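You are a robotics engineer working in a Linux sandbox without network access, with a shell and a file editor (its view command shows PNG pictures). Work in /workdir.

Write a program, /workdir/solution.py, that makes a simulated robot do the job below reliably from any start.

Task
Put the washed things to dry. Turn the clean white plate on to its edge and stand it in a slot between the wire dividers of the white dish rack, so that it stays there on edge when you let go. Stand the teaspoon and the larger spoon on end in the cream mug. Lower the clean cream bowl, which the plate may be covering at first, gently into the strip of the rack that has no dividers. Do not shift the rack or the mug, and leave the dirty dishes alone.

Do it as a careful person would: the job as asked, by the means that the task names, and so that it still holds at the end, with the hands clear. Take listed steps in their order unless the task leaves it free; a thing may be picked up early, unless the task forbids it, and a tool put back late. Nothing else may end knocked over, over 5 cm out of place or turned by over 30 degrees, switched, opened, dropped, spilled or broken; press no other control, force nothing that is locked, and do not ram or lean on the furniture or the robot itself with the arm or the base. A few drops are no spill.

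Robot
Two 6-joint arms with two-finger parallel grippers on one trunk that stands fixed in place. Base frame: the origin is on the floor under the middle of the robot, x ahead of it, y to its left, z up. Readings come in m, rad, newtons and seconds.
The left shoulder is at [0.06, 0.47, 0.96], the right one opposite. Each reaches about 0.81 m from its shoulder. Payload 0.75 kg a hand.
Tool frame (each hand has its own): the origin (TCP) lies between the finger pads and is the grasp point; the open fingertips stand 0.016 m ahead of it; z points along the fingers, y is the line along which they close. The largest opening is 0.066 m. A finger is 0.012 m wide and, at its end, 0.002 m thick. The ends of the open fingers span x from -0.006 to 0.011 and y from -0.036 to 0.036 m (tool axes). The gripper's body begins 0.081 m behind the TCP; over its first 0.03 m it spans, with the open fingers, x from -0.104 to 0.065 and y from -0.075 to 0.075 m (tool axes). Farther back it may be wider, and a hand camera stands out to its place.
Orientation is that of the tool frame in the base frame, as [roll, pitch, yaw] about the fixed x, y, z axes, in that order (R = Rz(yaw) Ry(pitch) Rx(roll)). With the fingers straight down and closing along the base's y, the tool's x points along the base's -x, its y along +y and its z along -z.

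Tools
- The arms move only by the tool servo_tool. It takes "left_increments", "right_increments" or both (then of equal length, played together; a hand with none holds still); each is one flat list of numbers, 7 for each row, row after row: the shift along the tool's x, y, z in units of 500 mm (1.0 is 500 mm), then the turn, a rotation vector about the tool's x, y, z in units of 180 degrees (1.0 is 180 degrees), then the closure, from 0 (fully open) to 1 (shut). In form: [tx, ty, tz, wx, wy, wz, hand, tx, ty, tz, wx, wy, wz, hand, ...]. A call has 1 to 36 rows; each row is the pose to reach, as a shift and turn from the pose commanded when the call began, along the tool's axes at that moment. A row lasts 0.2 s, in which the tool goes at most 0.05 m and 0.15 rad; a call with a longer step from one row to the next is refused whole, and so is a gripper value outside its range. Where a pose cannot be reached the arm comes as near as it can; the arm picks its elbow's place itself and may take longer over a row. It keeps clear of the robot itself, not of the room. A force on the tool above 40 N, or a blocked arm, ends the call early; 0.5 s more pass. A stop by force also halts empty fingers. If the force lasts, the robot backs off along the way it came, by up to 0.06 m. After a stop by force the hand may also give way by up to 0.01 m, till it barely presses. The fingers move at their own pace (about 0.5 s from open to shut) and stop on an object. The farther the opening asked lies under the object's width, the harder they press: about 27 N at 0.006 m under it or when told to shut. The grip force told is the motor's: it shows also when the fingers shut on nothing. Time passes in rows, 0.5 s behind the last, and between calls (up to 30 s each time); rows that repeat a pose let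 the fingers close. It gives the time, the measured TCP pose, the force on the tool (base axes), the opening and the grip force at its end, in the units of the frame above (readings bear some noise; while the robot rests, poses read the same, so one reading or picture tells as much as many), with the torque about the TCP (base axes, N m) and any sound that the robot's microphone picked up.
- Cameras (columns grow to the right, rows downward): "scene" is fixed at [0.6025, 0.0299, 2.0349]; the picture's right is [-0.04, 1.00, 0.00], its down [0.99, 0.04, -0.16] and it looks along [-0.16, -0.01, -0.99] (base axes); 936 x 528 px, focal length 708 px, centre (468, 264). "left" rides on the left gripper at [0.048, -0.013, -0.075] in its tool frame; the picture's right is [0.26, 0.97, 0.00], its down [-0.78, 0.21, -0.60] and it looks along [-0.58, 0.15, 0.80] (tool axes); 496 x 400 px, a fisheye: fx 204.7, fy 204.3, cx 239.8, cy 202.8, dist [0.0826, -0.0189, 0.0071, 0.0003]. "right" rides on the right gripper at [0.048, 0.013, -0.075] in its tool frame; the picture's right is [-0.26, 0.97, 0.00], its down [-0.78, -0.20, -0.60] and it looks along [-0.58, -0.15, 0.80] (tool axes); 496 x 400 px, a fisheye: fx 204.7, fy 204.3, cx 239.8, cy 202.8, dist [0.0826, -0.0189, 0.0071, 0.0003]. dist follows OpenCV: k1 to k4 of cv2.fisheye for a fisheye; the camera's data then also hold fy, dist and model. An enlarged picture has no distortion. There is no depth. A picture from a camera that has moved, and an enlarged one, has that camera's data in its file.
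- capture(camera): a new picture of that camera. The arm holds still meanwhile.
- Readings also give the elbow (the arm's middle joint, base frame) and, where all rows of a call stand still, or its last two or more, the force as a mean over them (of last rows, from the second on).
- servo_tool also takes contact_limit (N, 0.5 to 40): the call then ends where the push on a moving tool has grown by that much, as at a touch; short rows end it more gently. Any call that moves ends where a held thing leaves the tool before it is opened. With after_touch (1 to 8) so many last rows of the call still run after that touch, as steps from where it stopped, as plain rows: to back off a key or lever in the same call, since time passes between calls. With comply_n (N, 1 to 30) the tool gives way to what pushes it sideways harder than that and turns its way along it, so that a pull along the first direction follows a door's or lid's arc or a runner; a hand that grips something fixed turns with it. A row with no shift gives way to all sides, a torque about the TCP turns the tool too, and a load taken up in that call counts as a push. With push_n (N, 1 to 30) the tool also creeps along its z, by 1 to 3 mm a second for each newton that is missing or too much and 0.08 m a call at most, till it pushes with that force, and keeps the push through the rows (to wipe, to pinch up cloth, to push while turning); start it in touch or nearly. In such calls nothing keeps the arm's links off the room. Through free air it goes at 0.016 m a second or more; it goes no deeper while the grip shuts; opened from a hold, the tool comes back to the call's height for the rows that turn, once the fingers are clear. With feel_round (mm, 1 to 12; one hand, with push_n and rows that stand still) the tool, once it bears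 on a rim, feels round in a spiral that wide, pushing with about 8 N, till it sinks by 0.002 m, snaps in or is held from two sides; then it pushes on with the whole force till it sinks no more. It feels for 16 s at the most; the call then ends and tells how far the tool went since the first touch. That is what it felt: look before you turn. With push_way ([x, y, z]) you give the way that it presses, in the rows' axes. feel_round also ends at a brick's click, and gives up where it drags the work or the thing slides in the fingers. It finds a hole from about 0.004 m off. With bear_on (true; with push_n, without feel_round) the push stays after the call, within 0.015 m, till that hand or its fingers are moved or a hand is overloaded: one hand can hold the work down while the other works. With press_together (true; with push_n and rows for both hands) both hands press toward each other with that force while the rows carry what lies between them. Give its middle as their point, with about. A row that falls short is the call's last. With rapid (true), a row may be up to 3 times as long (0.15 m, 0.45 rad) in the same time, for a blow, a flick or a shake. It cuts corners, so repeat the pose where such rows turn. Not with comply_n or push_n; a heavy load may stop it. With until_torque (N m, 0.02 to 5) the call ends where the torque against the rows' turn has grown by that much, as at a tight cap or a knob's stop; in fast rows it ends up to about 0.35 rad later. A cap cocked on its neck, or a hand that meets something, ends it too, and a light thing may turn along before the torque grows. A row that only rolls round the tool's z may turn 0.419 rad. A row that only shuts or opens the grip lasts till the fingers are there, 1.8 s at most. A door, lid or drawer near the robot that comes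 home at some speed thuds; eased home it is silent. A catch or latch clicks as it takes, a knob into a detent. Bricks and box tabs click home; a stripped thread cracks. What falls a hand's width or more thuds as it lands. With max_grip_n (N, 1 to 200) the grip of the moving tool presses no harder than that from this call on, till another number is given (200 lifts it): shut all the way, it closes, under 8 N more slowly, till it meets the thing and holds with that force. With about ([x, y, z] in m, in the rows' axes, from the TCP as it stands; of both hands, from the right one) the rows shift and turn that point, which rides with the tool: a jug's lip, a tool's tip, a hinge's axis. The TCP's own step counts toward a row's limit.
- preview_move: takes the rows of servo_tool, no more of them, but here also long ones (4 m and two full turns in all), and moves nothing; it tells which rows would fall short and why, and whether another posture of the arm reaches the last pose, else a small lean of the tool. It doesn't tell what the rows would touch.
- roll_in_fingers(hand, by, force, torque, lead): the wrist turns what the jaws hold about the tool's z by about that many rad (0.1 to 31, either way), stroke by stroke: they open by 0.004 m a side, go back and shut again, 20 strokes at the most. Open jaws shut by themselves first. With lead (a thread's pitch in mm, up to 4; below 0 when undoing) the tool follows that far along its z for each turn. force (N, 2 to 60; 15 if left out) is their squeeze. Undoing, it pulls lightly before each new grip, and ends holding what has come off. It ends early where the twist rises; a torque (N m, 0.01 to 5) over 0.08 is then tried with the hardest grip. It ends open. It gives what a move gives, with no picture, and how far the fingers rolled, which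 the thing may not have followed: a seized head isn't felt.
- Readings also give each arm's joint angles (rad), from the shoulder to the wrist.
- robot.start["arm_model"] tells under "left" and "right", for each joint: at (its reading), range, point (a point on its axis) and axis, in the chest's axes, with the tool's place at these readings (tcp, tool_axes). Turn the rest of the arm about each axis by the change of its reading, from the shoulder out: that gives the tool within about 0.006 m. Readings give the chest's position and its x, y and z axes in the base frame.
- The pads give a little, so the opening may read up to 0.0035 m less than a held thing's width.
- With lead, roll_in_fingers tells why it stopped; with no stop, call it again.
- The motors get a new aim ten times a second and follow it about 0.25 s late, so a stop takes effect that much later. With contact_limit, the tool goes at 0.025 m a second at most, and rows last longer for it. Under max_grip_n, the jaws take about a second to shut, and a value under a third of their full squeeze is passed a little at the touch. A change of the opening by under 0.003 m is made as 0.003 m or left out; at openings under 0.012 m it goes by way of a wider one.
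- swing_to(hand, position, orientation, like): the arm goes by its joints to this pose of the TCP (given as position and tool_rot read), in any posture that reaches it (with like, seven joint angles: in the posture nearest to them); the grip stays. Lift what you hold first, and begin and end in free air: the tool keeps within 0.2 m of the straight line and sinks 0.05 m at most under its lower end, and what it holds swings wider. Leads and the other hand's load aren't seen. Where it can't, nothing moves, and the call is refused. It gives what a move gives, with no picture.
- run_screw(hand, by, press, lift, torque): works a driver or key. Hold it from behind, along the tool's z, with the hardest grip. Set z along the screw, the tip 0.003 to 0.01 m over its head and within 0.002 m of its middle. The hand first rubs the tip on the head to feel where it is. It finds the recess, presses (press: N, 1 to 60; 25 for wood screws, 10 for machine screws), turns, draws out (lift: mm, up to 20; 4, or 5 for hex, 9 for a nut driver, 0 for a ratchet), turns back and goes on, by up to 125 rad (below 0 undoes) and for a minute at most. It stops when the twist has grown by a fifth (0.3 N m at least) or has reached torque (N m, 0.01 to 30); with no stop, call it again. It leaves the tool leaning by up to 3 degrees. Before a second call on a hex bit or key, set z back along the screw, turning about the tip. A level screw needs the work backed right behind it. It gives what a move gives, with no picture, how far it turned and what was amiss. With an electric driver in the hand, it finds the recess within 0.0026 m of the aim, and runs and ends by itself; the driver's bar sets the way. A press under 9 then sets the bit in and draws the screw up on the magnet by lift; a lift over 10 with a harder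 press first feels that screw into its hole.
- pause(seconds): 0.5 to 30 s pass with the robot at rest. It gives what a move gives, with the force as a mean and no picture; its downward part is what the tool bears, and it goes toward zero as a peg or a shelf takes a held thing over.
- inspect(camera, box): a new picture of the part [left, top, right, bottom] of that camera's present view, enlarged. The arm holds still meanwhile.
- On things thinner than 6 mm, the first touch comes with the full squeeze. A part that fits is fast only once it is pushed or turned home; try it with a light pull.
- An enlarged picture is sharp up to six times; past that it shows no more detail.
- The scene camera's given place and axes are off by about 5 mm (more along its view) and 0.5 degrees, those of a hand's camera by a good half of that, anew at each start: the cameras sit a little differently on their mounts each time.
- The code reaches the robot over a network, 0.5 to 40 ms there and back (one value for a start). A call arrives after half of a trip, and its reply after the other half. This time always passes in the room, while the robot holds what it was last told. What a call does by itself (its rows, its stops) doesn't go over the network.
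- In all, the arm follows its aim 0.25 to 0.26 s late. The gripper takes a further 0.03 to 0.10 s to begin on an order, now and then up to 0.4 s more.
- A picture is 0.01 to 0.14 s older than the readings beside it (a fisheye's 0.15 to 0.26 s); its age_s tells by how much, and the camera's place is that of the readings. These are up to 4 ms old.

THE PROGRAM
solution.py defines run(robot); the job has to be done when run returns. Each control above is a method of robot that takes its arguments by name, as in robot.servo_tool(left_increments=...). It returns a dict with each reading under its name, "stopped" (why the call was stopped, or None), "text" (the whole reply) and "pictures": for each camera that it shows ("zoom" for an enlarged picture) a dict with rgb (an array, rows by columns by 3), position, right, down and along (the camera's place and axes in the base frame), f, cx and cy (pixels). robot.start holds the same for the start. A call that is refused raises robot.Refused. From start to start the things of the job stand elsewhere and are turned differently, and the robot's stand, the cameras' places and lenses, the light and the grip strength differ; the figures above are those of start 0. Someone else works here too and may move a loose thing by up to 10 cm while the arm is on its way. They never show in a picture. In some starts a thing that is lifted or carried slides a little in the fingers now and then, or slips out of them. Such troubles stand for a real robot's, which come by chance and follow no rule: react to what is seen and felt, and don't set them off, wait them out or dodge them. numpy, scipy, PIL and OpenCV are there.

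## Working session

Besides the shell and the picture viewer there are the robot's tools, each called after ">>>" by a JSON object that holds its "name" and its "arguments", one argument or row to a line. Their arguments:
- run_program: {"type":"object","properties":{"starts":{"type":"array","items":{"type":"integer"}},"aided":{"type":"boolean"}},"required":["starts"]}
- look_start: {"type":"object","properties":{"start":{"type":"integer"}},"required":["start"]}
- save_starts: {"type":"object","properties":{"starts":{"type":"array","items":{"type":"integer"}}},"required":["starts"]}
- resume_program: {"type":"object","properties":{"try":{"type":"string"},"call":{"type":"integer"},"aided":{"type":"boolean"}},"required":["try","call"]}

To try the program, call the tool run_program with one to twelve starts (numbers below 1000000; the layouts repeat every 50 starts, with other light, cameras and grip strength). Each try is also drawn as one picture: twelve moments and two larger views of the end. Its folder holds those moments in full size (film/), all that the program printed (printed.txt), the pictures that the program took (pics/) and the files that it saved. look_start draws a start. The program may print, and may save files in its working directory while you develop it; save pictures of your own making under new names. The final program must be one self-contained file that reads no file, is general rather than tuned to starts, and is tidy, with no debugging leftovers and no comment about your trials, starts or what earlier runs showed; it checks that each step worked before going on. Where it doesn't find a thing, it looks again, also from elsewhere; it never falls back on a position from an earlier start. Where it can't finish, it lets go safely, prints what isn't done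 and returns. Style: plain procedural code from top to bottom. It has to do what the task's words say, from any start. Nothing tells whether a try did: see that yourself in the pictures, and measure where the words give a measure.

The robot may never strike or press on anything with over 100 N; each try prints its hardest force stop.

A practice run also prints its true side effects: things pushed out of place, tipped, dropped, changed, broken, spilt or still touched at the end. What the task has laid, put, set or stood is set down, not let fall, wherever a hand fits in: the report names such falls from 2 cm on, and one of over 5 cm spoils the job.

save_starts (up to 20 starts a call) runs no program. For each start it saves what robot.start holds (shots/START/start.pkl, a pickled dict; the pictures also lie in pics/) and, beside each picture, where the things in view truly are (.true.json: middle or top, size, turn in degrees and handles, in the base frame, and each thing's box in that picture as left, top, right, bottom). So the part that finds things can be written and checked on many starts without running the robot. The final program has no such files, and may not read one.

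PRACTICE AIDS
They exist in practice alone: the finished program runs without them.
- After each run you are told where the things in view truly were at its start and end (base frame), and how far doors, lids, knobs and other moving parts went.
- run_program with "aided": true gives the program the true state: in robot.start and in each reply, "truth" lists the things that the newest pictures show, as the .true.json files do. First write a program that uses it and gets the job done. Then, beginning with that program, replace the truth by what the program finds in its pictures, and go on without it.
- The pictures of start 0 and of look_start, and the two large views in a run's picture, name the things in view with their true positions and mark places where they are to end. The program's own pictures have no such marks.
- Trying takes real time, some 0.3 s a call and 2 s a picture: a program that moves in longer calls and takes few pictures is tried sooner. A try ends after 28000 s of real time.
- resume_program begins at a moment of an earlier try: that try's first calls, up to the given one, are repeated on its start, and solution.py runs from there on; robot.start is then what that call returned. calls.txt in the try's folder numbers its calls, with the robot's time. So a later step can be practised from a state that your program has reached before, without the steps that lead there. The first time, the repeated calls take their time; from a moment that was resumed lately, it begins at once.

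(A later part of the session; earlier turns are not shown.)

```bash
cd /workdir && cat src/1_base.py src/0_shapes.py
```

```text
"""Puts the washed things to dry: plate on edge in the rack, spoons in the mug, bowl in the rack.

Things are found by fitting outlines to pictures. The rack's wires tell where a camera truly is,
which corrects the arm's readings. Grips, resting places and routes are searched for against a
model of the hand and of the things. Poses are 4 x 4 matrices, lengths metres, angles radians.
"""
from functools import cache, partial
from types import SimpleNamespace

import cv2
import numpy as np
from scipy.spatial.transform import Rotation

X, Y, Z = 0, 1, 2
DEG = np.pi / 180
COUNTER = 0.9
RANDOM = np.random.default_rng(0)


class Trouble(Exception):
    """A step did not work."""


# ---------------------------------------------------------------------------------- geometry

def shift(x=0.0, y=0.0, z=0.0):
    offset = np.stack(np.broadcast_arrays(x, y, z), -1)
    pose = np.tile(np.eye(4), offset.shape[:-1] + (1, 1))
    pose[..., :3, 3] = offset
    return pose


def turn(axis, angle):
    i, j = (axis + 1) % 3, (axis + 2) % 3
    pose = np.tile(np.eye(4), np.shape(angle) + (1, 1))
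    pose[..., i, i] = pose[..., j, j] = np.cos(angle)
    pose[..., j, i], pose[..., i, j] = np.sin(angle), -np.sin(angle)
    return pose


def nudge(pose, step):
    """The pose shifted by step[:3] and turned about its own origin by step[3:], in base axes."""
    spin = Rotation.from_rotvec(step[..., 3:]).as_matrix() @ pose[..., :3, :3]
    moved = shift(*(pose[..., :3, 3] + step[..., :3]).T)
    moved[..., :3, :3] = spin
    return moved


def difference(pose, other):
    """The step that nudges the other pose on to this one."""
    spin = Rotation.from_matrix(pose[:3, :3] @ other[:3, :3].T).as_rotvec()
    return np.r_[pose[:3, 3] - other[:3, 3], spin]


def carry(pose, points):
    return points @ pose[..., :3, :3].swapaxes(-1, -2) + pose[..., None, :3, 3]


def length(vectors):
    return np.linalg.norm(vectors, axis=-1)


def excess(value):
    return np.maximum(value, 0)


def search(cost, low, high, tries=600, rounds=40, size=40):
    """Differential evolution: the cheapest parameters between low and high, and their cost."""
    pool = RANDOM.uniform(low, high, (tries, len(low)))
    pool[0] = (np.array(low) + high) / 2
    value = np.concatenate([cost(part.T) for part in np.array_split(pool, 1 + tries // 300)])
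    keep = np.argsort(value)[:size]
    pool, value = pool[keep], value[keep]
    for _ in range(rounds):
        leaders = pool[RANDOM.choice(np.argsort(value)[:size // 5], size)]
        one, two = pool[RANDOM.integers(size, size=(2, size))]
        trial = pool + RANDOM.uniform(0.3, 0.9, (size, 1)) * (leaders - pool + one - two)
        trial = np.clip(trial, low, high)
        tried = cost(trial.T)
        better = tried < value
        pool[better], value[better] = trial[better], tried[better]
    return pool[value.argmin()], value.min()


# ---------------------------------------------------------------------------------- the arms

UPPER_ARM, ELBOW_OFFSET = np.hypot(0.06, 0.3), np.arctan2(0.06, 0.3)
FOREARM, HAND, WIDEST = 0.3, 0.1997, 0.066
LOWEST = np.array([-2.9, -1.6, 0.55, -2.9, 0.3, -2.9])
HIGHEST = np.array([2.9, 1.15, 3.0, 2.9, 2.08, 2.9])
# An arm's error is an offset for each joint and a shift of the shoulder.
NO_ERROR = np.zeros(9)
LIKELY_ERROR = np.r_[[0.5 * DEG] * 3, [2.2 * DEG] * 3, 0.01, 0.01, 0.004]

# Balls (x, y, z, radius) that fill a finger, from its inner face, and the rest of the hand.
FINGER = np.array([(0, .0015, .0135, .0025), (.007, .0015, .0135, .0025), (.004, .004, .001, .007),
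                   (.0045, .007, -.012, .01), (.004, .011, -.028, .014), (.004, .013, -.045, .018),
                   (.003, .014, -.065, .022)])
PALM = np.array([(x, y, -.093, .022) for x in (-.017, .014) for y in (-.056, -.028, 0, .028, .056)]
                + [(x, y, -.083, .01) for x in (-.026, 0, .023) for y in (-.068, .068)]
                + [(-.087, 0, -.117, .036), (-.05, 0, -.12, .03), (.052, -.013, -.08, .018),
                   (.052, .013, -.08, .018), (.045, 0, -.11, .025)]
                + [(0, 0, z, .04) for z in (-.13, -.165, -.2, -.235)])


def forward(arm, joints, error=NO_ERROR):
    """The forearm's frame at the elbow and the tool's pose for joint readings (..., 6)."""
    base, lift, bend, twist, pitch, roll = np.moveaxis(joints + error[:6], -1, 0)
    upper_arm = shift(*arm.shoulder + error[6:]) @ turn(Z, base) @ turn(Y, lift)
    elbow = upper_arm @ shift(0.06, 0, 0.3) @ turn(Y, bend)
    wrist = elbow @ shift(z=FOREARM) @ turn(Z, twist) @ turn(Y, pitch) @ turn(Z, roll)
    return elbow, wrist @ shift(z=HAND)


def solve(arm, tool, error=NO_ERROR):
    """The joint readings for a tool pose. Out of reach, the elbow overshoots its limit."""
    wrist = tool[..., :3, 3] - HAND * tool[..., :3, 2]
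    x, y, z = np.moveaxis(wrist - arm.shoulder - error[6:], -1, 0)
    span = (x * x + y * y + z * z - UPPER_ARM ** 2 - FOREARM ** 2) / (2 * UPPER_ARM * FOREARM)
    fold = np.arccos(np.clip(span, -1, 1))
    base, bend = np.arctan2(y, x), fold + ELBOW_OFFSET
    lift = np.arctan2(np.hypot(x, y), z) - ELBOW_OFFSET
    lift = lift - np.arctan2(FOREARM * np.sin(fold), UPPER_ARM + FOREARM * np.cos(fold))
    rest = turn(Y, -lift - bend) @ turn(Z, -base) @ tool
    twist = np.arctan2(rest[..., 1, 2], rest[..., 0, 2])
    pitch = np.arccos(np.clip(rest[..., 2, 2], -1, 1))
    roll = np.arctan2(rest[..., 2, 1], -rest[..., 2, 0])
    return np.stack([base, lift, bend - excess(span - 1), twist, pitch, roll], -1) - error[:6]


def hand_balls(opening):
    finger = FINGER + [0, opening / 2, 0, 0]
    return np.vstack([finger, finger * [1, -1, 1, 1], PALM])


def take_reading(arm, reply):
    arm.read = shift(*reply[arm.side + "_position"])
    arm.read[:3, :3] = Rotation.from_euler("xyz", reply[arm.side + "_tool_rot"]).as_matrix()
    arm.width, arm.support = reply[arm.side + "_gripper_width"], reply[arm.side + "_wrist_force"][Z]


def true_pose(arm):
    return forward(arm, solve(arm, arm.read), arm.error)[1]


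def learn_error(arm, hand):
    """Changes the arm's error in the likeliest way that explains a sighting of the hand."""
    joints, believed = solve(arm, arm.read), true_pose(arm)
    slope = np.array([difference(forward(arm, joints, arm.error + probe)[1], believed)
                      for probe in 0.01 * np.diag(LIKELY_ERROR)]).T / 0.01
    arm.error = arm.error + LIKELY_ERROR * (np.linalg.pinv(slope) @ difference(hand, believed))


def follow(arm, poses):
    """Commands these tool poses one after the other."""
    for first in range(0, len(poses), 18):
        part = poses[first:first + 18]
        rows = np.linalg.inv(arm.aim) @ part
        rows = np.c_[rows[:, :3, 3] / 0.5, Rotation.from_matrix(rows[:, :3, :3]).as_rotvec() / np.pi,
                     np.full(len(part), 1 - arm.opening / WIDEST)]
        reply = arm.robot.servo_tool(**{arm.side + "_increments": rows.ravel().tolist()})
        take_reading(arm, reply)
        arm.aim = part[-1]
        if reply["stopped"] or "out of reach" in reply["text"]:
            arm.aim = arm.read
            raise Trouble(f"the {arm.side} arm {reply['stopped'] or 'fell short'}")


def joints_for(arm, pose):
    """The joint readings that bring the hand to a true pose, or as near to it as is safe."""
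    return np.clip(solve(arm, pose, arm.error), LOWEST - 0.1, HIGHEST + 0.1)


def stepped(start, step, stride):
    count = int(max(length(step[:3]) / stride, length(step[3:]) / 0.08)) + 1
    return nudge(start, np.outer(np.arange(1, count + 1) / count, step))


def slide(arm, goal, stride=0.02):
    """Moves straight to a true pose. The soft arm trails its command, so it goes by the reading."""
    follow(arm, stepped(arm.aim, difference(forward(arm, joints_for(arm, goal))[1], arm.read), stride))


def creep(arm, way, stride, touch=0):
    """Feels its way through true poses, stride millimetres at a time, till they end or it is held up.

    Friction alone can stall the arm for some steps, so only on the last millimetres, where a touch
    is expected, does it stop at the first sign of one. Once held up, it stops pressing.
    """
    legs = zip([true_pose(arm), *way], way)
    path = np.vstack([stepped(start, difference(end, start), 0.001) for start, end in legs])
    done = stalls = 0
    while done < len(path) - 2:
        support = arm.support
        slide(arm, path[min(done + stride, len(path) - 1)])
        nearest = length(path[:, :3, 3] - true_pose(arm)[:3, 3]).argmin()
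        done, stalls = max(done, nearest), stalls + 1 if nearest < done + stride / 3 else 0
        touches = len(path) - done < touch and (stalls > 1 or arm.support > support + 8)
        if touches or stalls > 6 or arm.support > 20:
            return follow(arm, stepped(arm.aim, difference(arm.read, arm.aim), 0.02))


def set_grip(arm, opening):
    arm.opening = opening
    follow(arm, np.array([arm.aim] * 3))


# ---------------------------------------------------------------------------------- the things
# Frames: the rack's and the mug's lie on the counter under their middles, x toward the dividers or
# the handle. The plate's and the bowl's lie in the middle of the rim, z out of the hollow. A
# spoon's lies on the counter under its middle, x toward its bowl.

def strokes(corners, spacing):
    """A line through corners, cut into short strokes (count, 2, 3)."""
    corners = np.array(corners, float)
    run = np.r_[0, length(np.diff(corners, axis=0)).cumsum()]
    cuts = np.linspace(0, run[-1], int(run[-1] / spacing) + 2)
    points = np.stack([np.interp(cuts, run, column) for column in corners.T], -1)
    return np.stack([points[:-1], points[1:]], 1)


def ring(radius, z, count):
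    angle = np.linspace(0, 2 * np.pi, count + 1)
    points = np.c_[radius * np.cos(angle), radius * np.sin(angle), np.full(count + 1, z)]
    return np.stack([points[:-1], points[1:]], 1)


def rack_wires():
    wires = []
    for a, b, z in ((.157, .207, .122), (.1553, .2052, .073), (.1518, .2017, .022)):
        for side in (-1, 1):
            wires += [strokes([(side * a, -.18, z), (side * a, .18, z)], .03),
                      strokes([(-.13, side * b, z), (.13, side * b, z)], .02)]
    wires += [strokes([(a, -.19, .0184), (a, .19, .0184)], .05) for a in (-.088, -.003, .099)]
    for b in np.r_[-.175, -.145, DIVIDERS]:
        wires.append(strokes([(-.135, b, .0214), (.135, b, .0214)], .05))
        wires += [strokes([(side * .1506, b, .035), (side * .1566, b, .115)], .05) for side in (-1, 1)]
    for b in DIVIDERS:
        wires.append(strokes([(.015, b - .0045, .096), (.081, b - .0045, .096)], .025))
        wires += [strokes([(a, b - .0003, .03), (a, b - .0027, .075)], .05) for a in (-.003, .099)]
    return np.vstack(wires)


def spoon_outline(scale):
    """The edges of a spoon's handle and of its bowl."""
    along, height, half_width = SPOON_SHAPE.T * scale
    sides = [np.c_[along, side * half_width, height] for side in (1, -1)]
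    neck = half_width[1:].argmin() + 1
    handle = np.vstack([sides[0][neck::-1], sides[1][:neck + 1]])
    bowl = np.vstack([sides[0][neck + 1:], sides[1][:neck:-1]])
    return [strokes(handle, 0.005 * scale), strokes(bowl, 0.004 * scale)]


def spoon_probes(scale):
    """Points left of, on and right of a spoon's handle, and inside, near and round its bowl's rim."""
    along, height, half_width = SPOON_SHAPE.T * scale
    places = np.linspace(along[1], along[6], 24)
    handle = [np.c_[places, share * np.interp(places, along, half_width) + gap, np.interp(places, along, height)]
              for share, gap in ((-1, -0.005), (-0.5, 0), (0.5, 0), (1, 0.005))]
    bowl = [ring(1, 1, 24)[:, 0] * (scale * np.array([0.029 * share, 0.019 * share, z]) + [gap, gap, 0])
            + [0.065 * scale, 0, 0] for share, z, gap in ((0.45, 0.005, 0), (0.85, 0.011, 0), (1, 0.012, 0.004))]
    return np.array(handle + bowl)


DIVIDERS, DIVIDER_LEAN = -0.095 + 0.03 * np.arange(10), 3.2 * DEG
RACK_FEET = np.array([(a, b, 0) for a in (-0.125, 0.125) for b in (-0.175, 0.175)])
# Place along the large spoon, height over the counter and half width.
SPOON_SHAPE = np.array([(-94.5, 2, 2.5), (-90.5, 2, 5), (-80, 2.5, 5.4), (-55, 4, 5.4), (-30, 8, 4.4),
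                        (0, 13, 3.1), (27, 16, 2.3), (35, 14, 3.5), (40, 14, 11), (50, 13, 17.3),
                        (60, 12.5, 19.3), (70, 12, 18.7), (80, 11.5, 15.8), (90, 11, 9.3),
                        (94.5, 11, 3.5)]) / 1000
SPOON_SCALE = {"teaspoon": 0.74, "spoon": 1.0}
OUTLINES = {"rack": [rack_wires()],
            "plate": [ring(0.0995, -0.001, 90)],
            "bowl": [ring(0.0748, -0.002, 72)],
            "mug": [np.vstack([ring(0.0394, 0.094, 40), ring(0.0356, 0.094, 40)])],
            "teaspoon": spoon_outline(SPOON_SCALE["teaspoon"]),
            "spoon": spoon_outline(SPOON_SCALE["spoon"])}
MUG_HANDLE = np.vstack([strokes([(.045, y, .083), (.055, y, .082), (.066, y, .072), (.071, y, .055),
                                 (.066, y, .04)], 0.003) for y in (-0.007, 0.007)])
PROBES = {name: spoon_probes(scale) for name, scale in SPOON_SCALE.items()}


def filling(*rings):
    """Balls (x, y, z, radius) that stand for a round thing, from rings (radius, z, count, thickness)."""
    return np.vstack([np.c_[ring(r, z, count)[:, 0], np.full(count, size)] for r, z, count, size in rings])


BALLS = {"plate": filling((.096, -.003, 24, .004), (.06, -.015, 8, .005)),
         "bowl": filling((.071, -.004, 20, .004), (.058, -.03, 12, .007), (.03, -.06, 6, .006)),
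         "mug": filling((.036, .002, 12, .004), (.036, .092, 12, .004)),
         "rack": np.array([(a, b, z, .003) for a in np.linspace(-.16, .16, 5) for b in np.linspace(-.21, .21, 5)
                           for z in (.015, .125)]),
         **{name: scale * np.insert(SPOON_SHAPE[[0, 3, 5, 7, 10, 13]], 1, 0, axis=1)
            for name, scale in SPOON_SCALE.items()}}
```

```bash
cd /workdir && cat src/2_plan.py src/2b_moves.py
```

```text
# ---------------------------------------------------------------------------------- planning

def solid(one, two):
    """Distance to the body that lies inside two surfaces which meet at right angles."""
    return np.hypot(excess(one), excess(two)) + np.minimum(np.maximum(one, two), 0)


def distance_to(name, x, y, z):
    """Distance from points, given in a thing's own frame, to that thing."""
    if name == "rack":
        outline = solid(abs(x) - 0.135, abs(y) - 0.185) - 0.02
        dividers = solid(solid(abs(x - 0.048) - 0.053, abs(y - 0.04) - 0.137), z - 0.099)
        return np.minimum(solid(abs(outline) - 0.005, z - 0.125), dividers)
    if name == "mug":
        handle = solid(solid(abs(x - 0.058) - 0.02, abs(y) - 0.007), z - 0.088)
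        return np.minimum(solid(abs(np.hypot(x, y) - 0.037) - 0.002, z - 0.095), handle)
    if name == "plate":
        return solid(np.hypot(x, y) - 0.1, abs(z + 0.01) - 0.01)
    if name == "bowl":
        return solid(np.hypot(x, y) - 0.075 - 0.3 * np.minimum(z, 0), abs(z + 0.034) - 0.034)
    along, height, half_width = SPOON_SHAPE.T * SPOON_SCALE[name]
    flat = solid(abs(x) - along[-1], abs(y) - np.interp(x, along, half_width))
    return solid(flat, abs(z - np.interp(x, along, height)) - 0.002)


def clearance(world, arm, points, skip):
    """Distance from points to the nearest thing, the other arm or the unexamined surroundings."""
    x, y, z = np.moveaxis(points, -1, 0)
    gap = solid(0.55 - x, COUNTER + 0.6 - z)
    if "room" not in skip:
        gap = np.minimum(gap, solid(np.minimum(world.left_limit - y, world.middle[X] + 0.3 - x), z - COUNTER - 0.28))
    if "counter" not in skip:
        gap = np.minimum(gap, z - COUNTER)
    for name, pose in world.things.items():
        if name not in skip and name != arm.holds:
            local = carry(np.linalg.inv(pose), points)
            gap = np.minimum(gap, distance_to(name, *np.moveaxis(local, -1, 0)))
    for other in world.arms:
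        column = np.hypot(x - other.shoulder[X], y - other.shoulder[Y]) - 0.05
        gap = np.minimum(gap, solid(column, z - other.shoulder[Z] - 0.03))
        if other is not arm:
            elbow = forward(other, solve(other, other.read))[0]
            for centre, radius in ((other.read @ shift(z=-0.11), 0.14), (elbow @ shift(z=0.22), 0.1),
                                   (elbow @ shift(z=0.05), 0.1)):
                gap = np.minimum(gap, length(points - centre[:3, 3]) - radius)
    return gap


def crowding(world, arm, tool, balls, margin, skip=()):
    """How far balls that ride on the tool come inside the margin round things. Near misses count more."""
    gap = (clearance(world, arm, carry(tool, balls[:, :3]), skip) - balls[:, 3]).min(-1)
    return excess(margin - gap) + 3 * excess(margin / 3 - gap)


def strain(world, arm, joints):
    """How far joint angles pass their limits or bring the forearm near things, in about metres."""
    forearm = np.array([(0, 0, z, 0.045) for z in (0.1, 0.17, 0.24)])
    beyond = (excess(LOWEST - joints) + excess(joints - HIGHEST)).sum(-1)
    lift, bend = joints[..., 1], joints[..., 2]
    ahead = UPPER_ARM * np.sin(lift + ELBOW_OFFSET) + FOREARM * np.sin(lift + bend)
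    overhead = 2 * excess(0.12 - ahead)  # With the wrist over the shoulder, the arm can turn inside out.
    return 0.15 * beyond + overhead + crowding(world, arm, forward(arm, joints, arm.error)[0], forearm, 0.02)


def posture_cost(world, arm, poses):
    """The cost of going straight through tool poses (steps, candidates, 4, 4)."""
    joints = solve(arm, np.array(poses), arm.error)
    jumps = excess(abs(np.diff(joints, axis=0)) - 0.7).sum((0, -1))
    effort = abs(joints[0] - solve(arm, arm.aim)).sum(-1)
    stretch = excess(1 - joints[..., 2]).max(0)  # A straight elbow turns friction into false force.
    return strain(world, arm, joints).max(0) + 0.02 * jumps + 0.0002 * effort + 0.08 * stretch ** 2


def outer_balls(arm):
    """The balls of the hand as it is, and of what it holds."""
    balls = hand_balls(max(arm.opening, arm.width))
    if not arm.holds:
        return balls
    load = BALLS[arm.holds]
    return np.vstack([balls, np.c_[carry(arm.grip, load[:, :3]), load[:, 3]]])


def plan_route(world, arm, goal):
    """Joint angles along a route to a true pose. It comes near to things only toward its ends."""
    ends = np.array([solve(arm, arm.aim), joints_for(arm, goal)])
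    balls, marks = outer_balls(arm), np.linspace(0, 1, 36)

    def route(bends, shares):
        waves = np.sin(shares[:, None] * np.pi * [1, 2])
        return ends[0] + shares[:, None] * (ends[1] - ends[0]) + waves @ bends.T.reshape(-1, 2, 6)

    def hazards(bends, margin):
        joints = route(bends, marks)
        tool = forward(arm, joints, arm.error)[1]
        near = crowding(world, arm, tool, balls, margin)
        return near + strain(world, arm, joints) + 2 * load_strain(arm.holds, arm.grip, tool)

    def cost(bends):
        return (hazards(bends, 0.045) ** 2).mean(-1) ** 0.5 + 0.002 * length(bends.T)

    def is_clear(bends, margin, stretch):
        found = hazards(bends, margin)[0]
        return np.all(found < np.maximum(found[0] * (marks < stretch), found[-1] * (marks > 1 - stretch)) + 0.005)

    best = np.zeros(12)
    for reach, rounds in ((0.4, 50), (0.8, 100), (1.2, 150)):
        if is_clear(best, 0.03, 0.3):
            break
        limit = reach * np.r_[np.ones(6), np.full(6, 0.5)]
        best = min(best, search(cost, -limit, limit, 600, rounds)[0], key=cost)
    if not is_clear(best, 0.008, 0.8):
        raise Trouble(f"the {arm.side} arm found no clear route")
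    return route(best, np.linspace(0, 1, 400))[0]


def travel(world, arm, goal):
    """Goes through free air to a true pose, more slowly with a load."""
    joints = plan_route(world, arm, goal)
    poses = forward(arm, joints)[1]
    rows = np.maximum(length(np.diff(poses[:, :3, 3], axis=0)) / 0.04,
                      abs(np.diff(joints, axis=0)).sum(-1) / 0.14).cumsum() / (0.7 if arm.holds else 1)
    marks = np.linspace(0, rows[-1], int(rows[-1]) + 2)[1:]
    follow(arm, poses[np.r_[np.searchsorted(rows, marks[:-1]) + 1, -1, -1]])


def load_strain(name, grip, tool):
    """A plate twists between the pads unless it hangs under them; a bowl is kept upright."""
    if name == "plate":
        lever = tool[..., Z, X] * grip[..., Z, 3] - tool[..., Z, Z] * grip[..., X, 3]
        return excess(abs(lever) - 0.028)
    if name == "bowl":
        return 0.2 * excess(np.cos(20 * DEG) - (tool @ grip)[..., Z, Z])
    return np.zeros(tool.shape[:-2])


def look_over(world, arm, target, distance=0.36, slant=(0.0, 0.0)):
    """Brings the hand's camera over a point, as near to the given slant as the arm can reach."""
    def pose(ahead, aside, back):
        pointing = turn(X, aside) @ turn(Y, np.pi - ahead)
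        return shift(*target) @ pointing @ shift(-arm.mount[X, 3], 0, -arm.mount[Z, 3] - back)

    def cost(choice):
        ahead, aside, back = choice
        tool = pose(*choice)
        wish = np.hypot(ahead - slant[0], aside - slant[1]) + 4 * abs(back - distance)
        near = crowding(world, arm, tool, outer_balls(arm), 0.05)
        return posture_cost(world, arm, [tool]) + near + 0.005 * wish

    travel(world, arm, pose(*search(cost, [-0.3, -1.25, 0.2], [1.1, 1.25, 0.75], 600, 30)[0]))


# The ranges from which a grip (place, tilt, lean, give, side) and a resting place (place, spin, roll,
# drop, side) are chosen. The sign of side chooses between two ways round. The plate is always taken
# so that the hand's camera sees its face.
ROUND, NONE, EITHER = (-4, 4), (0, 0), (-1, 1)
GRIP_RANGE = {"plate": [ROUND, (19.4 * DEG, 19.4 * DEG), (-10 * DEG, 10 * DEG), (0, 28 * DEG), NONE],
              "bowl": [ROUND, (13 * DEG, 17 * DEG), (-30 * DEG, 30 * DEG), NONE, EITHER],
              "teaspoon": [(-0.04, 0.012), (-30 * DEG, 30 * DEG), (-35 * DEG, 45 * DEG), (-0.4, 0.4), EITHER],
              "spoon": [(-0.05, 0.018), (-30 * DEG, 30 * DEG), (-25 * DEG, 45 * DEG), (-0.3, 0.3), EITHER]}
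REST_RANGE = {"plate": [(-0.49, 8.49), ROUND, (0, 12 * DEG), NONE, EITHER],
              "bowl": [(-0.49, 7.49), ROUND, NONE, NONE, NONE],
              "teaspoon": [(10 * DEG, 34 * DEG), ROUND, (-50 * DEG, 50 * DEG), (0, 0.03), NONE],
              "spoon": [(10 * DEG, 24 * DEG), ROUND, (-50 * DEG, 50 * DEG), (0, 0.03), NONE]}
# Along the strip, the bowl has most room before the first divider, and else midway between two.
BOWL_SPOTS = np.r_[-0.12, DIVIDERS[:7] + 0.012]
EASY_SPOON_GRIP = (-0.033, 0, 8 * DEG, 0, -1)
OPENING = {"plate": 0.036, "bowl": 0.036, "teaspoon": 0.022, "spoon": 0.027}


def grip_on(name, choice, shut=True):
    """The tool's pose in a thing's frame. As the fingers shut, the thing may give by an angle."""
    place, tilt, lean, give, side = choice
    give = 0 if shut else give
    way_round = turn(Z, np.where(side < 0, 0, np.pi))
    if name in SPOON_SCALE:
        dip = 0.016 * np.cos(lean) + 0.006 * abs(np.sin(lean)) + 0.01 * abs(np.sin(tilt))
        aside = -0.005 * np.sin(tilt)  # The upper finger must touch first; the lower one would flip the spoon.
        return shift(place, aside) @ turn(Z, give) @ turn(X, tilt) @ shift(z=dip) @ turn(Y, np.pi - lean) @ way_round
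    if name == "plate":
        rim = shift(-0.091, 0, -0.006) @ turn(Y, np.pi / 2 + tilt + give)
    else:
        rim = shift(-0.0715, 0, -0.007) @ turn(Y, np.pi - tilt)
    return turn(Z, place) @ rim @ turn(X, lean) @ turn(Z, np.pi / 2) @ way_round


def way_to_grip(name, pose, choice):
    """Tool poses before the thing, nearly on it, on it, a little over it and well over it."""
    tool = pose @ grip_on(name, choice, shut=False)
    before = tool @ shift(z=-0.07 if name == "plate" else -0.1)
    return np.array([before, tool @ shift(z=-0.03), tool, shift(z=0.04) @ tool, shift(z=0.085) @ tool])


def on_end(name, lean, roll):
    """A spoon's pose as it stands on the tip of its bowl and leans toward x."""
    tip, height, _ = SPOON_SHAPE[-1] * SPOON_SCALE[name]
    return turn(Y, lean + np.pi / 2) @ turn(X, roll + np.pi) @ shift(-tip, 0, -height)


def way_to_rest(world, name, choice):
    """The thing's poses over its resting place, on the way in and at rest."""
    place, spin, roll, drop, side = choice
    if name == "plate":  # The rim enters in the middle of the slot, then makes room for the foot.
        slot = world.things["rack"] @ shift(0.044, DIVIDERS[0] + 0.015 + 0.03 * np.round(place), 0.024)
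        slot = slot @ turn(X, DIVIDER_LEAN) @ turn(Z, np.where(side < 0, 0, np.pi))
        standing = shift(z=0.1) @ turn(X, -np.pi / 2) @ turn(Z, spin)
        return np.array([slot @ shift(0, aside, up) @ turn(X, -share * roll) @ standing
                         for aside, up, share in ((0, 0.088, 1), (0.001, 0.062, 0.8), (0.008, 0.025, 0), (0.009, 0, 0))])
    if name == "bowl":  # Tipped a little, its rim is under the rack's top wire before it fills the strip.
        spot = world.things["rack"] @ shift(0, BOWL_SPOTS[np.round(place).astype(int)], 0.092)
        return np.array([spot @ shift(across, 0, up) @ turn(Y, -tip * DEG) @ turn(Z, spin) for across, up, tip in
                         ((-0.074, 0.115, 12), (-0.075, 0.044, 12), (-0.0815, 0.031, 8), (-0.0805, 0.016, 0), (-0.08, 0, 0))])
    mug = shift(*world.things["mug"][:3, 3]) @ turn(Z, spin)
    return np.array([mug @ shift(ahead * np.tan(place), 0, up) @ on_end(name, place, roll)
                     for ahead, up in ((-0.015, 0.125), (-0.02, 0.07), (drop - 0.035, drop + 0.012))])


def grip_cost(world, arm, name, pose, choice):
    place, tilt, lean, give, _ = choice
    way = way_to_grip(name, pose, choice)
    balls = hand_balls(OPENING[name])
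    tips = balls[:, Z] > -0.02
    near = np.maximum(crowding(world, arm, way, balls[tips], 0.012, (name, "counter")),
                      crowding(world, arm, way, balls[~tips], 0.022, (name,)))
    cost = near.max(0) + 0.2 * near.mean(0) + posture_cost(world, arm, way) + 0.004 * lean ** 2 + 0.02 * abs(give)
    if name in SPOON_SCALE:  # Tilted fingertips hold only the spoon's high, narrow neck.
        height = np.interp(place, *SPOON_SHAPE.T[:2] * SPOON_SCALE[name])
        cost += 0.01 * tilt ** 2 + 4 * excess(0.004 + 0.016 * abs(np.sin(tilt)) - height)
        held = way[2] @ np.linalg.inv(grip_on(name, choice))
        cost += crowding(world, arm, held, BALLS[name], 0, (name, "counter"))
    return cost


def rest_cost(world, arm, name, grip, choice):
    """The grip is the thing's pose in the tool's frame."""
    place, _, roll, drop, _ = choice
    way = way_to_rest(world, name, choice)
    tools = way @ np.linalg.inv(grip)
    tools = np.concatenate([shift(z=0.03) @ tools[:1], tools, tools[-1:] @ shift(z=-0.07)])
    near = crowding(world, arm, tools, hand_balls(OPENING[name]), 0.018, (name,))
    load = crowding(world, arm, way, BALLS[name], 0.03, (name, "rack", "mug", "counter", *SPOON_SCALE))
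    cost = near.max(0) + 0.2 * near.mean(0) + load.max(0) + load_strain(name, grip, tools).max(0)
    if name == "plate":  # The bowl will need a spot within reach, well away from the plate.
        spots = carry(world.things["rack"], shift(-0.079, BOWL_SPOTS)[:, :3, 3])
        aside = abs(carry(np.linalg.inv(way[-1]), spots)[..., Z])
        cost += 0.3 * (excess(length(spots - arm.shoulder) - 0.58) + excess(0.15 - aside)).min(-1)
        cost += 0.01 * roll + 0.003 * (abs(place - 4) > 3.5)
    if name == "bowl":
        cost += 0.004 * (place > 0.5)
    return cost + 0.15 * drop + excess(drop - 0.01) + posture_cost(world, arm, tools)


def spot_cost(world, spot):
    """A spoon is laid only on bare counter, no farther out than the rack and the mug stand."""
    patch = carry(spot, np.array([(x, y, 0) for x in np.linspace(-0.09, 0.09, 7) for y in (-0.02, 0.02)]))
    bare = np.median([sample(view.roomy, pixels_of(view, patch.reshape(-1, 14, 3))) for view in world.survey], 0)
    beyond = excess(world.middle[X] - 0.13 - patch[..., X]) + excess(patch[..., X] - world.things["mug"][X, 3] - 0.03)
    return 0.2 * excess(0.5 - bare).max(-1).reshape(spot.shape[:-2]) + beyond.max(-1)


def choose(cost, *ranges):
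    """The best of a few searches, and its cost."""
    low, high = np.vstack(ranges).T
    return min((search(cost, low, high, 1500, 60) for _ in range(4)), key=lambda found: found[1])


def plan_grip(world, arm, name, may_detour):
    """A grip from which a thing can be put in its place. A spoon that lies too cramped for that
    gets some other grip, and a roomier spot to be laid on first."""
    pose = world.things[name]

    def direct_cost(choice):
        grip = np.linalg.inv(grip_on(name, choice[:5]))
        return grip_cost(world, arm, name, pose, choice[:5]) + rest_cost(world, arm, name, grip, choice[5:])

    def spot_for(choice):
        return shift(choice[5], choice[6]) @ pose @ turn(Z, choice[7])

    def detour_cost(choice):
        spot = spot_for(choice)
        grips = ((pose, choice[:5]), (spot, choice[:5]), (spot, EASY_SPOON_GRIP))
        return 0.003 + spot_cost(world, spot) + sum(grip_cost(world, arm, name, *grip) for grip in grips)

    (choice, cost), spot = choose(direct_cost, GRIP_RANGE[name], REST_RANGE[name]), None
    if may_detour and name in SPOON_SCALE and cost > 0.007:
        detour, price = choose(detour_cost, GRIP_RANGE[name], [(-0.2, 0.2), (-0.25, 0.25), (-2, 2)])
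        if price < cost:
            choice, cost, spot = detour, price, spot_for(detour)
    if cost > 0.1:
        raise Trouble(f"there is no room to take the {name}")
    return choice[:5], spot
```

```bash
cd /workdir && cat src/3_see.py
```

```text
# ---------------------------------------------------------------------------------- pictures

def make_view(picture, pose=None):
    """A picture with its camera's pose, which by default is the one that the robot tells."""
    if pose is None:
        pose = shift(*picture["position"])
        axes = np.array([picture["right"], picture["down"], picture["along"]]).T
        pose[:3, :3] = Rotation.from_matrix(axes).as_matrix()
    return SimpleNamespace(picture=picture, image=picture["rgb"].astype(np.float32), pose=pose, fields={})


def project(view, points):
    """Pixels, as column + 1j * row, of points in the camera's frame."""
    lens = view.picture
    x, y, z = np.moveaxis(points.astype(np.float32), -1, 0)
    if lens.get("model") == "fisheye":
        radius = np.hypot(x, y) + 1e-9
        angle = np.arctan2(radius, z)
        scale = angle / radius * np.polyval(np.r_[lens["dist"][::-1], 1].astype(np.float32), angle * angle)
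    else:
        scale = 1 / np.maximum(z, 1e-3)
    pixels = lens["f"] * x * scale + lens["cx"] - 0.5
    return (pixels + 1j * (lens.get("fy", lens["f"]) * y * scale + lens["cy"] - 0.5)).astype(np.complex64)


def pixels_of(view, points):
    return project(view, carry(np.linalg.inv(view.pose), points))


def sample(image, pixels):
    return cv2.remap(image, pixels.real.copy(), pixels.imag.copy(), cv2.INTER_LINEAR)


def line_field(image, blur, wires):
    """Where edges, or bright wires, run: their direction at double angle, and what isn't dark."""
    smooth = cv2.GaussianBlur(image, (0, 0), blur)
    if wires:
        xx, yy, xy = (cv2.Sobel(smooth[..., 2], -1, *order) for order in ((2, 0), (0, 2), (1, 1)))
        lines = xx - yy + 2j * xy
        lines *= np.clip(-(xx + yy) / (abs(lines) + 1e-6) + 0.5, 0, 1)
    else:
        lines = -((cv2.Sobel(smooth, -1, 1, 0) + 1j * cv2.Sobel(smooth, -1, 0, 1)) ** 2).sum(-1)
        lines /= np.sqrt(abs(lines)) + 1e-6
    grey = image.mean(-1)
    lit = cv2.dilate(np.uint8(grey > 0.4 * np.percentile(grey, 90)), np.ones((7, 7))) > 0
    lines *= lit / (abs(lines) + 2 * np.median(abs(lines[lit])) + 1e-6) if lit.any() else 0
    return np.dstack([lines.real, lines.imag, lit]).astype(np.float32)


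def agreement(view, outline, poses, blur=1.0):
    """How well an outline at each of these poses lies on the picture's lines, from 0 to 1."""
    kind = blur, outline is OUTLINES["rack"][0]
    if kind not in view.fields:
        view.fields[kind] = line_field(view.image, *kind)
    to_camera = (np.linalg.inv(view.pose) @ poses).reshape(-1, 4, 4).astype(np.float32)
    ends = project(view, carry(to_camera, outline.reshape(-1, 3).astype(np.float32)))
    found = sample(view.fields[kind], (ends[:, ::2] + ends[:, 1::2]) / 2)
    way = (ends[:, 1::2] - ends[:, ::2]) ** 2
    match = (found[..., 0] * way.real + found[..., 1] * way.imag) / (abs(way) + 0.1)
    return match.sum(-1) / np.maximum(found[..., 2].sum(-1), 0.6 * len(outline))


def likeness(views, parts, blur, poses):
    """Agreement over several pictures, in which an outline's worst part counts most."""
    scores = np.mean([[agreement(view, part, poses, blur) for part in parts] for view in views], 0)
    return (scores.mean(0) + scores.min(0)) / 2


def openness(view, poses):
    """The cosine between the line of sight and the axis of a dish at each of these poses."""
    local = np.linalg.inv(view.pose) @ poses
    return abs((local[..., :3, Z] * local[..., :3, 3]).sum(-1)) / length(local[..., :3, 3])


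def mark_bare_counter(world, view):
    """Notes for each pixel how much it looks like bare counter. Rack and mug count as not bare."""
    grey = cv2.GaussianBlur(view.image, (0, 0), 0.6).mean(-1)
    usual = np.log(np.median(grey[grey >= 0.4 * np.percentile(grey, 90)]) + 12)
    local = np.log(cv2.medianBlur(np.uint8(grey), 61) + np.float32(12))
    odd = abs(np.log(grey + 12) - np.where(abs(local - usual) < 0.3, local, usual))
    view.bare = excess(1 - 2 * odd).astype(np.float32)
    for name in {"rack", "mug"} & set(world.things):
        points = carry(np.linalg.inv(view.pose) @ world.things[name], BALLS[name][:, :3])
        pixels = project(view, points[points[:, Z] > 0.02])
        if len(pixels):
            hull = cv2.convexHull(np.int32(np.clip(np.c_[pixels.real, pixels.imag], -1e4, 1e4)))
            cv2.fillConvexPoly(view.bare, hull, 0)
    view.roomy = cv2.blur(view.bare, (15, 15))


def spoon_likeness(view, name, poses):
    """How well a spoon lying at each of these poses explains the edges and the gap in the counter."""
    pixels = pixels_of(view, carry(poses.reshape(-1, 4, 4), PROBES[name].reshape(-1, 3)))
    bare = sample(view.bare, pixels).reshape(-1, 7, 24)
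    thirds = bare[:, :4].reshape(-1, 4, 3, 8)
    handle = thirds[:, ::3].mean(-1).min(1) - thirds[:, 1:3].min(1).mean(-1)
    bowl = np.sort(bare[:, 6])[:, 12:].mean(-1) - bare[:, 4:6].mean(-1).max(1)
    contrast = np.c_[handle, bowl, bowl]
    return (contrast.mean(1) + contrast.min(1)) / 4 + likeness([view], OUTLINES[name], 1.0, poses) / 2


def difference_of(view, old, new):
    """A view that shows what has changed between two pictures."""
    return SimpleNamespace(picture=view.picture, image=new.image - old.image + 128, pose=view.pose, fields={})


def change_in(view, other, hand):
    """A view that is positive where it differs from the other one, negative where not, and 0 on the hand."""
    new, old = (np.log(cv2.GaussianBlur(each.image, (0, 0), 0.8) + 30) for each in (view, other))
    new -= np.median(new - old, (0, 1))
    nearest = np.clip(new, cv2.erode(old, np.ones((3, 3))), cv2.dilate(old, np.ones((3, 3))))
    change = np.minimum(5 * abs(new - nearest).max(-1), 1) - 0.4
    balls = hand_balls(0.006)
    for each in (view, other):
        centres = carry(np.linalg.inv(each.pose) @ hand, balls[:, :3])
        sizes = each.picture["f"] * (balls[:, 3] + 0.003) / np.maximum(centres[:, Z], 0.02)
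        for pixel, size in zip(project(each, centres), sizes):
            cv2.circle(change, (int(pixel.real), int(pixel.imag)), int(size), 0, -1)
    return SimpleNamespace(picture=view.picture, image=cv2.GaussianBlur(change, (0, 0), 1.5), pose=view.pose)


def cover(changes, name, poses):
    """How well a spoon at each of these poses covers what has changed, and no more."""
    points = carry(poses.reshape(-1, 4, 4), PROBES[name][:, ::2].reshape(-1, 3))
    found = np.mean([sample(view.image, pixels_of(view, points)) for view in changes], 0)
    return found.reshape(-1, 7, 12).mean(-1) @ [0, 0.25, 0.25, 0, 0.25, 0.25, -0.3]


def fit(score, poses_for, spread, tries=600, rounds=40, caution=0.03):
    """The best scoring pose of those that parameters within the spread give, and its score."""
    spread = np.array(spread)

    def cost(choice):
        return caution * ((choice.T / spread) ** 2).mean(-1) - score(poses_for(choice))

    pose = poses_for(search(cost, -spread, spread, tries, rounds)[0])
    return pose, score(pose)[0]


def scan(view, name, height, middle, reach):
    """The likeliest level poses of a thing within reach of a point, along x and along y."""
    step = 0.004 if name == "rack" else 0.003
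    count, border = int(2 * reach / step), int(length(np.vstack(OUTLINES[name])[..., :2]).max() / step) + 4
    offsets = step * np.arange(-border, count + border) - reach
    xs, ys = np.meshgrid(middle[X] + offsets, middle[Y] + offsets, indexing="ij")

    @cache
    def layer(z):
        pixels = pixels_of(view, np.dstack([xs, ys, np.full_like(xs, height + z)]))
        if name in SPOON_SCALE:
            return sample(cv2.GaussianBlur(view.bare, (0, 0), 1), pixels)
        field = line_field(sample(cv2.GaussianBlur(view.image, (0, 0), 0.8), pixels), 0.8, name == "rack")
        return field[..., 0] + 1j * field[..., 1]

    def mean_at(points, weights):
        cells = np.round(points[:, :2] / step).astype(int) + border
        return sum((layer(round(z / 0.006) * 0.006)[i:i + count, j:j + count] * weight).real
                   for (i, j), z, weight in zip(cells, points[:, Z], weights)) / len(points)

    def score_at(yaw):
        if name in SPOON_SCALE:
            bare = [mean_at(row[::2], np.ones(12, np.float32)) for row in carry(turn(Z, yaw), PROBES[name])]
            handle = np.minimum(bare[0], bare[3]) - (bare[1] + bare[2]) / 2
            bowl = 0.3 + 0.6 * bare[6] - (bare[4] + bare[5]) / 2
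            return (handle + bowl) / 2 + np.minimum(handle, bowl)
        outline = OUTLINES[name][0]
        level = carry(turn(Z, yaw), outline[abs(outline[:, 1, Z] - outline[:, 0, Z]) < 0.003][::2])
        way = level[:, 1] - level[:, 0]
        return mean_at(level.mean(1), np.exp(-2j * np.arctan2(way[:, X], way[:, Y])).astype(np.complex64))

    yaws = np.arange(0, 360, {"rack": 2, "teaspoon": 4, "spoon": 3}.get(name, 360)) * DEG
    scores = np.array([score_at(yaw) for yaw in yaws])
    best = scores.max(0)
    peaks = np.argwhere((best == cv2.dilate(best, np.ones((5, 5)))) & (best > 0))
    peaks = peaks[np.argsort(-best[tuple(peaks.T)])[:8 if name in SPOON_SCALE else 4]]
    return [shift(*middle[:2] + step * peak - reach, height) @ turn(Z, yaws[scores[:, peak[0], peak[1]].argmax()])
            for peak in peaks]
```

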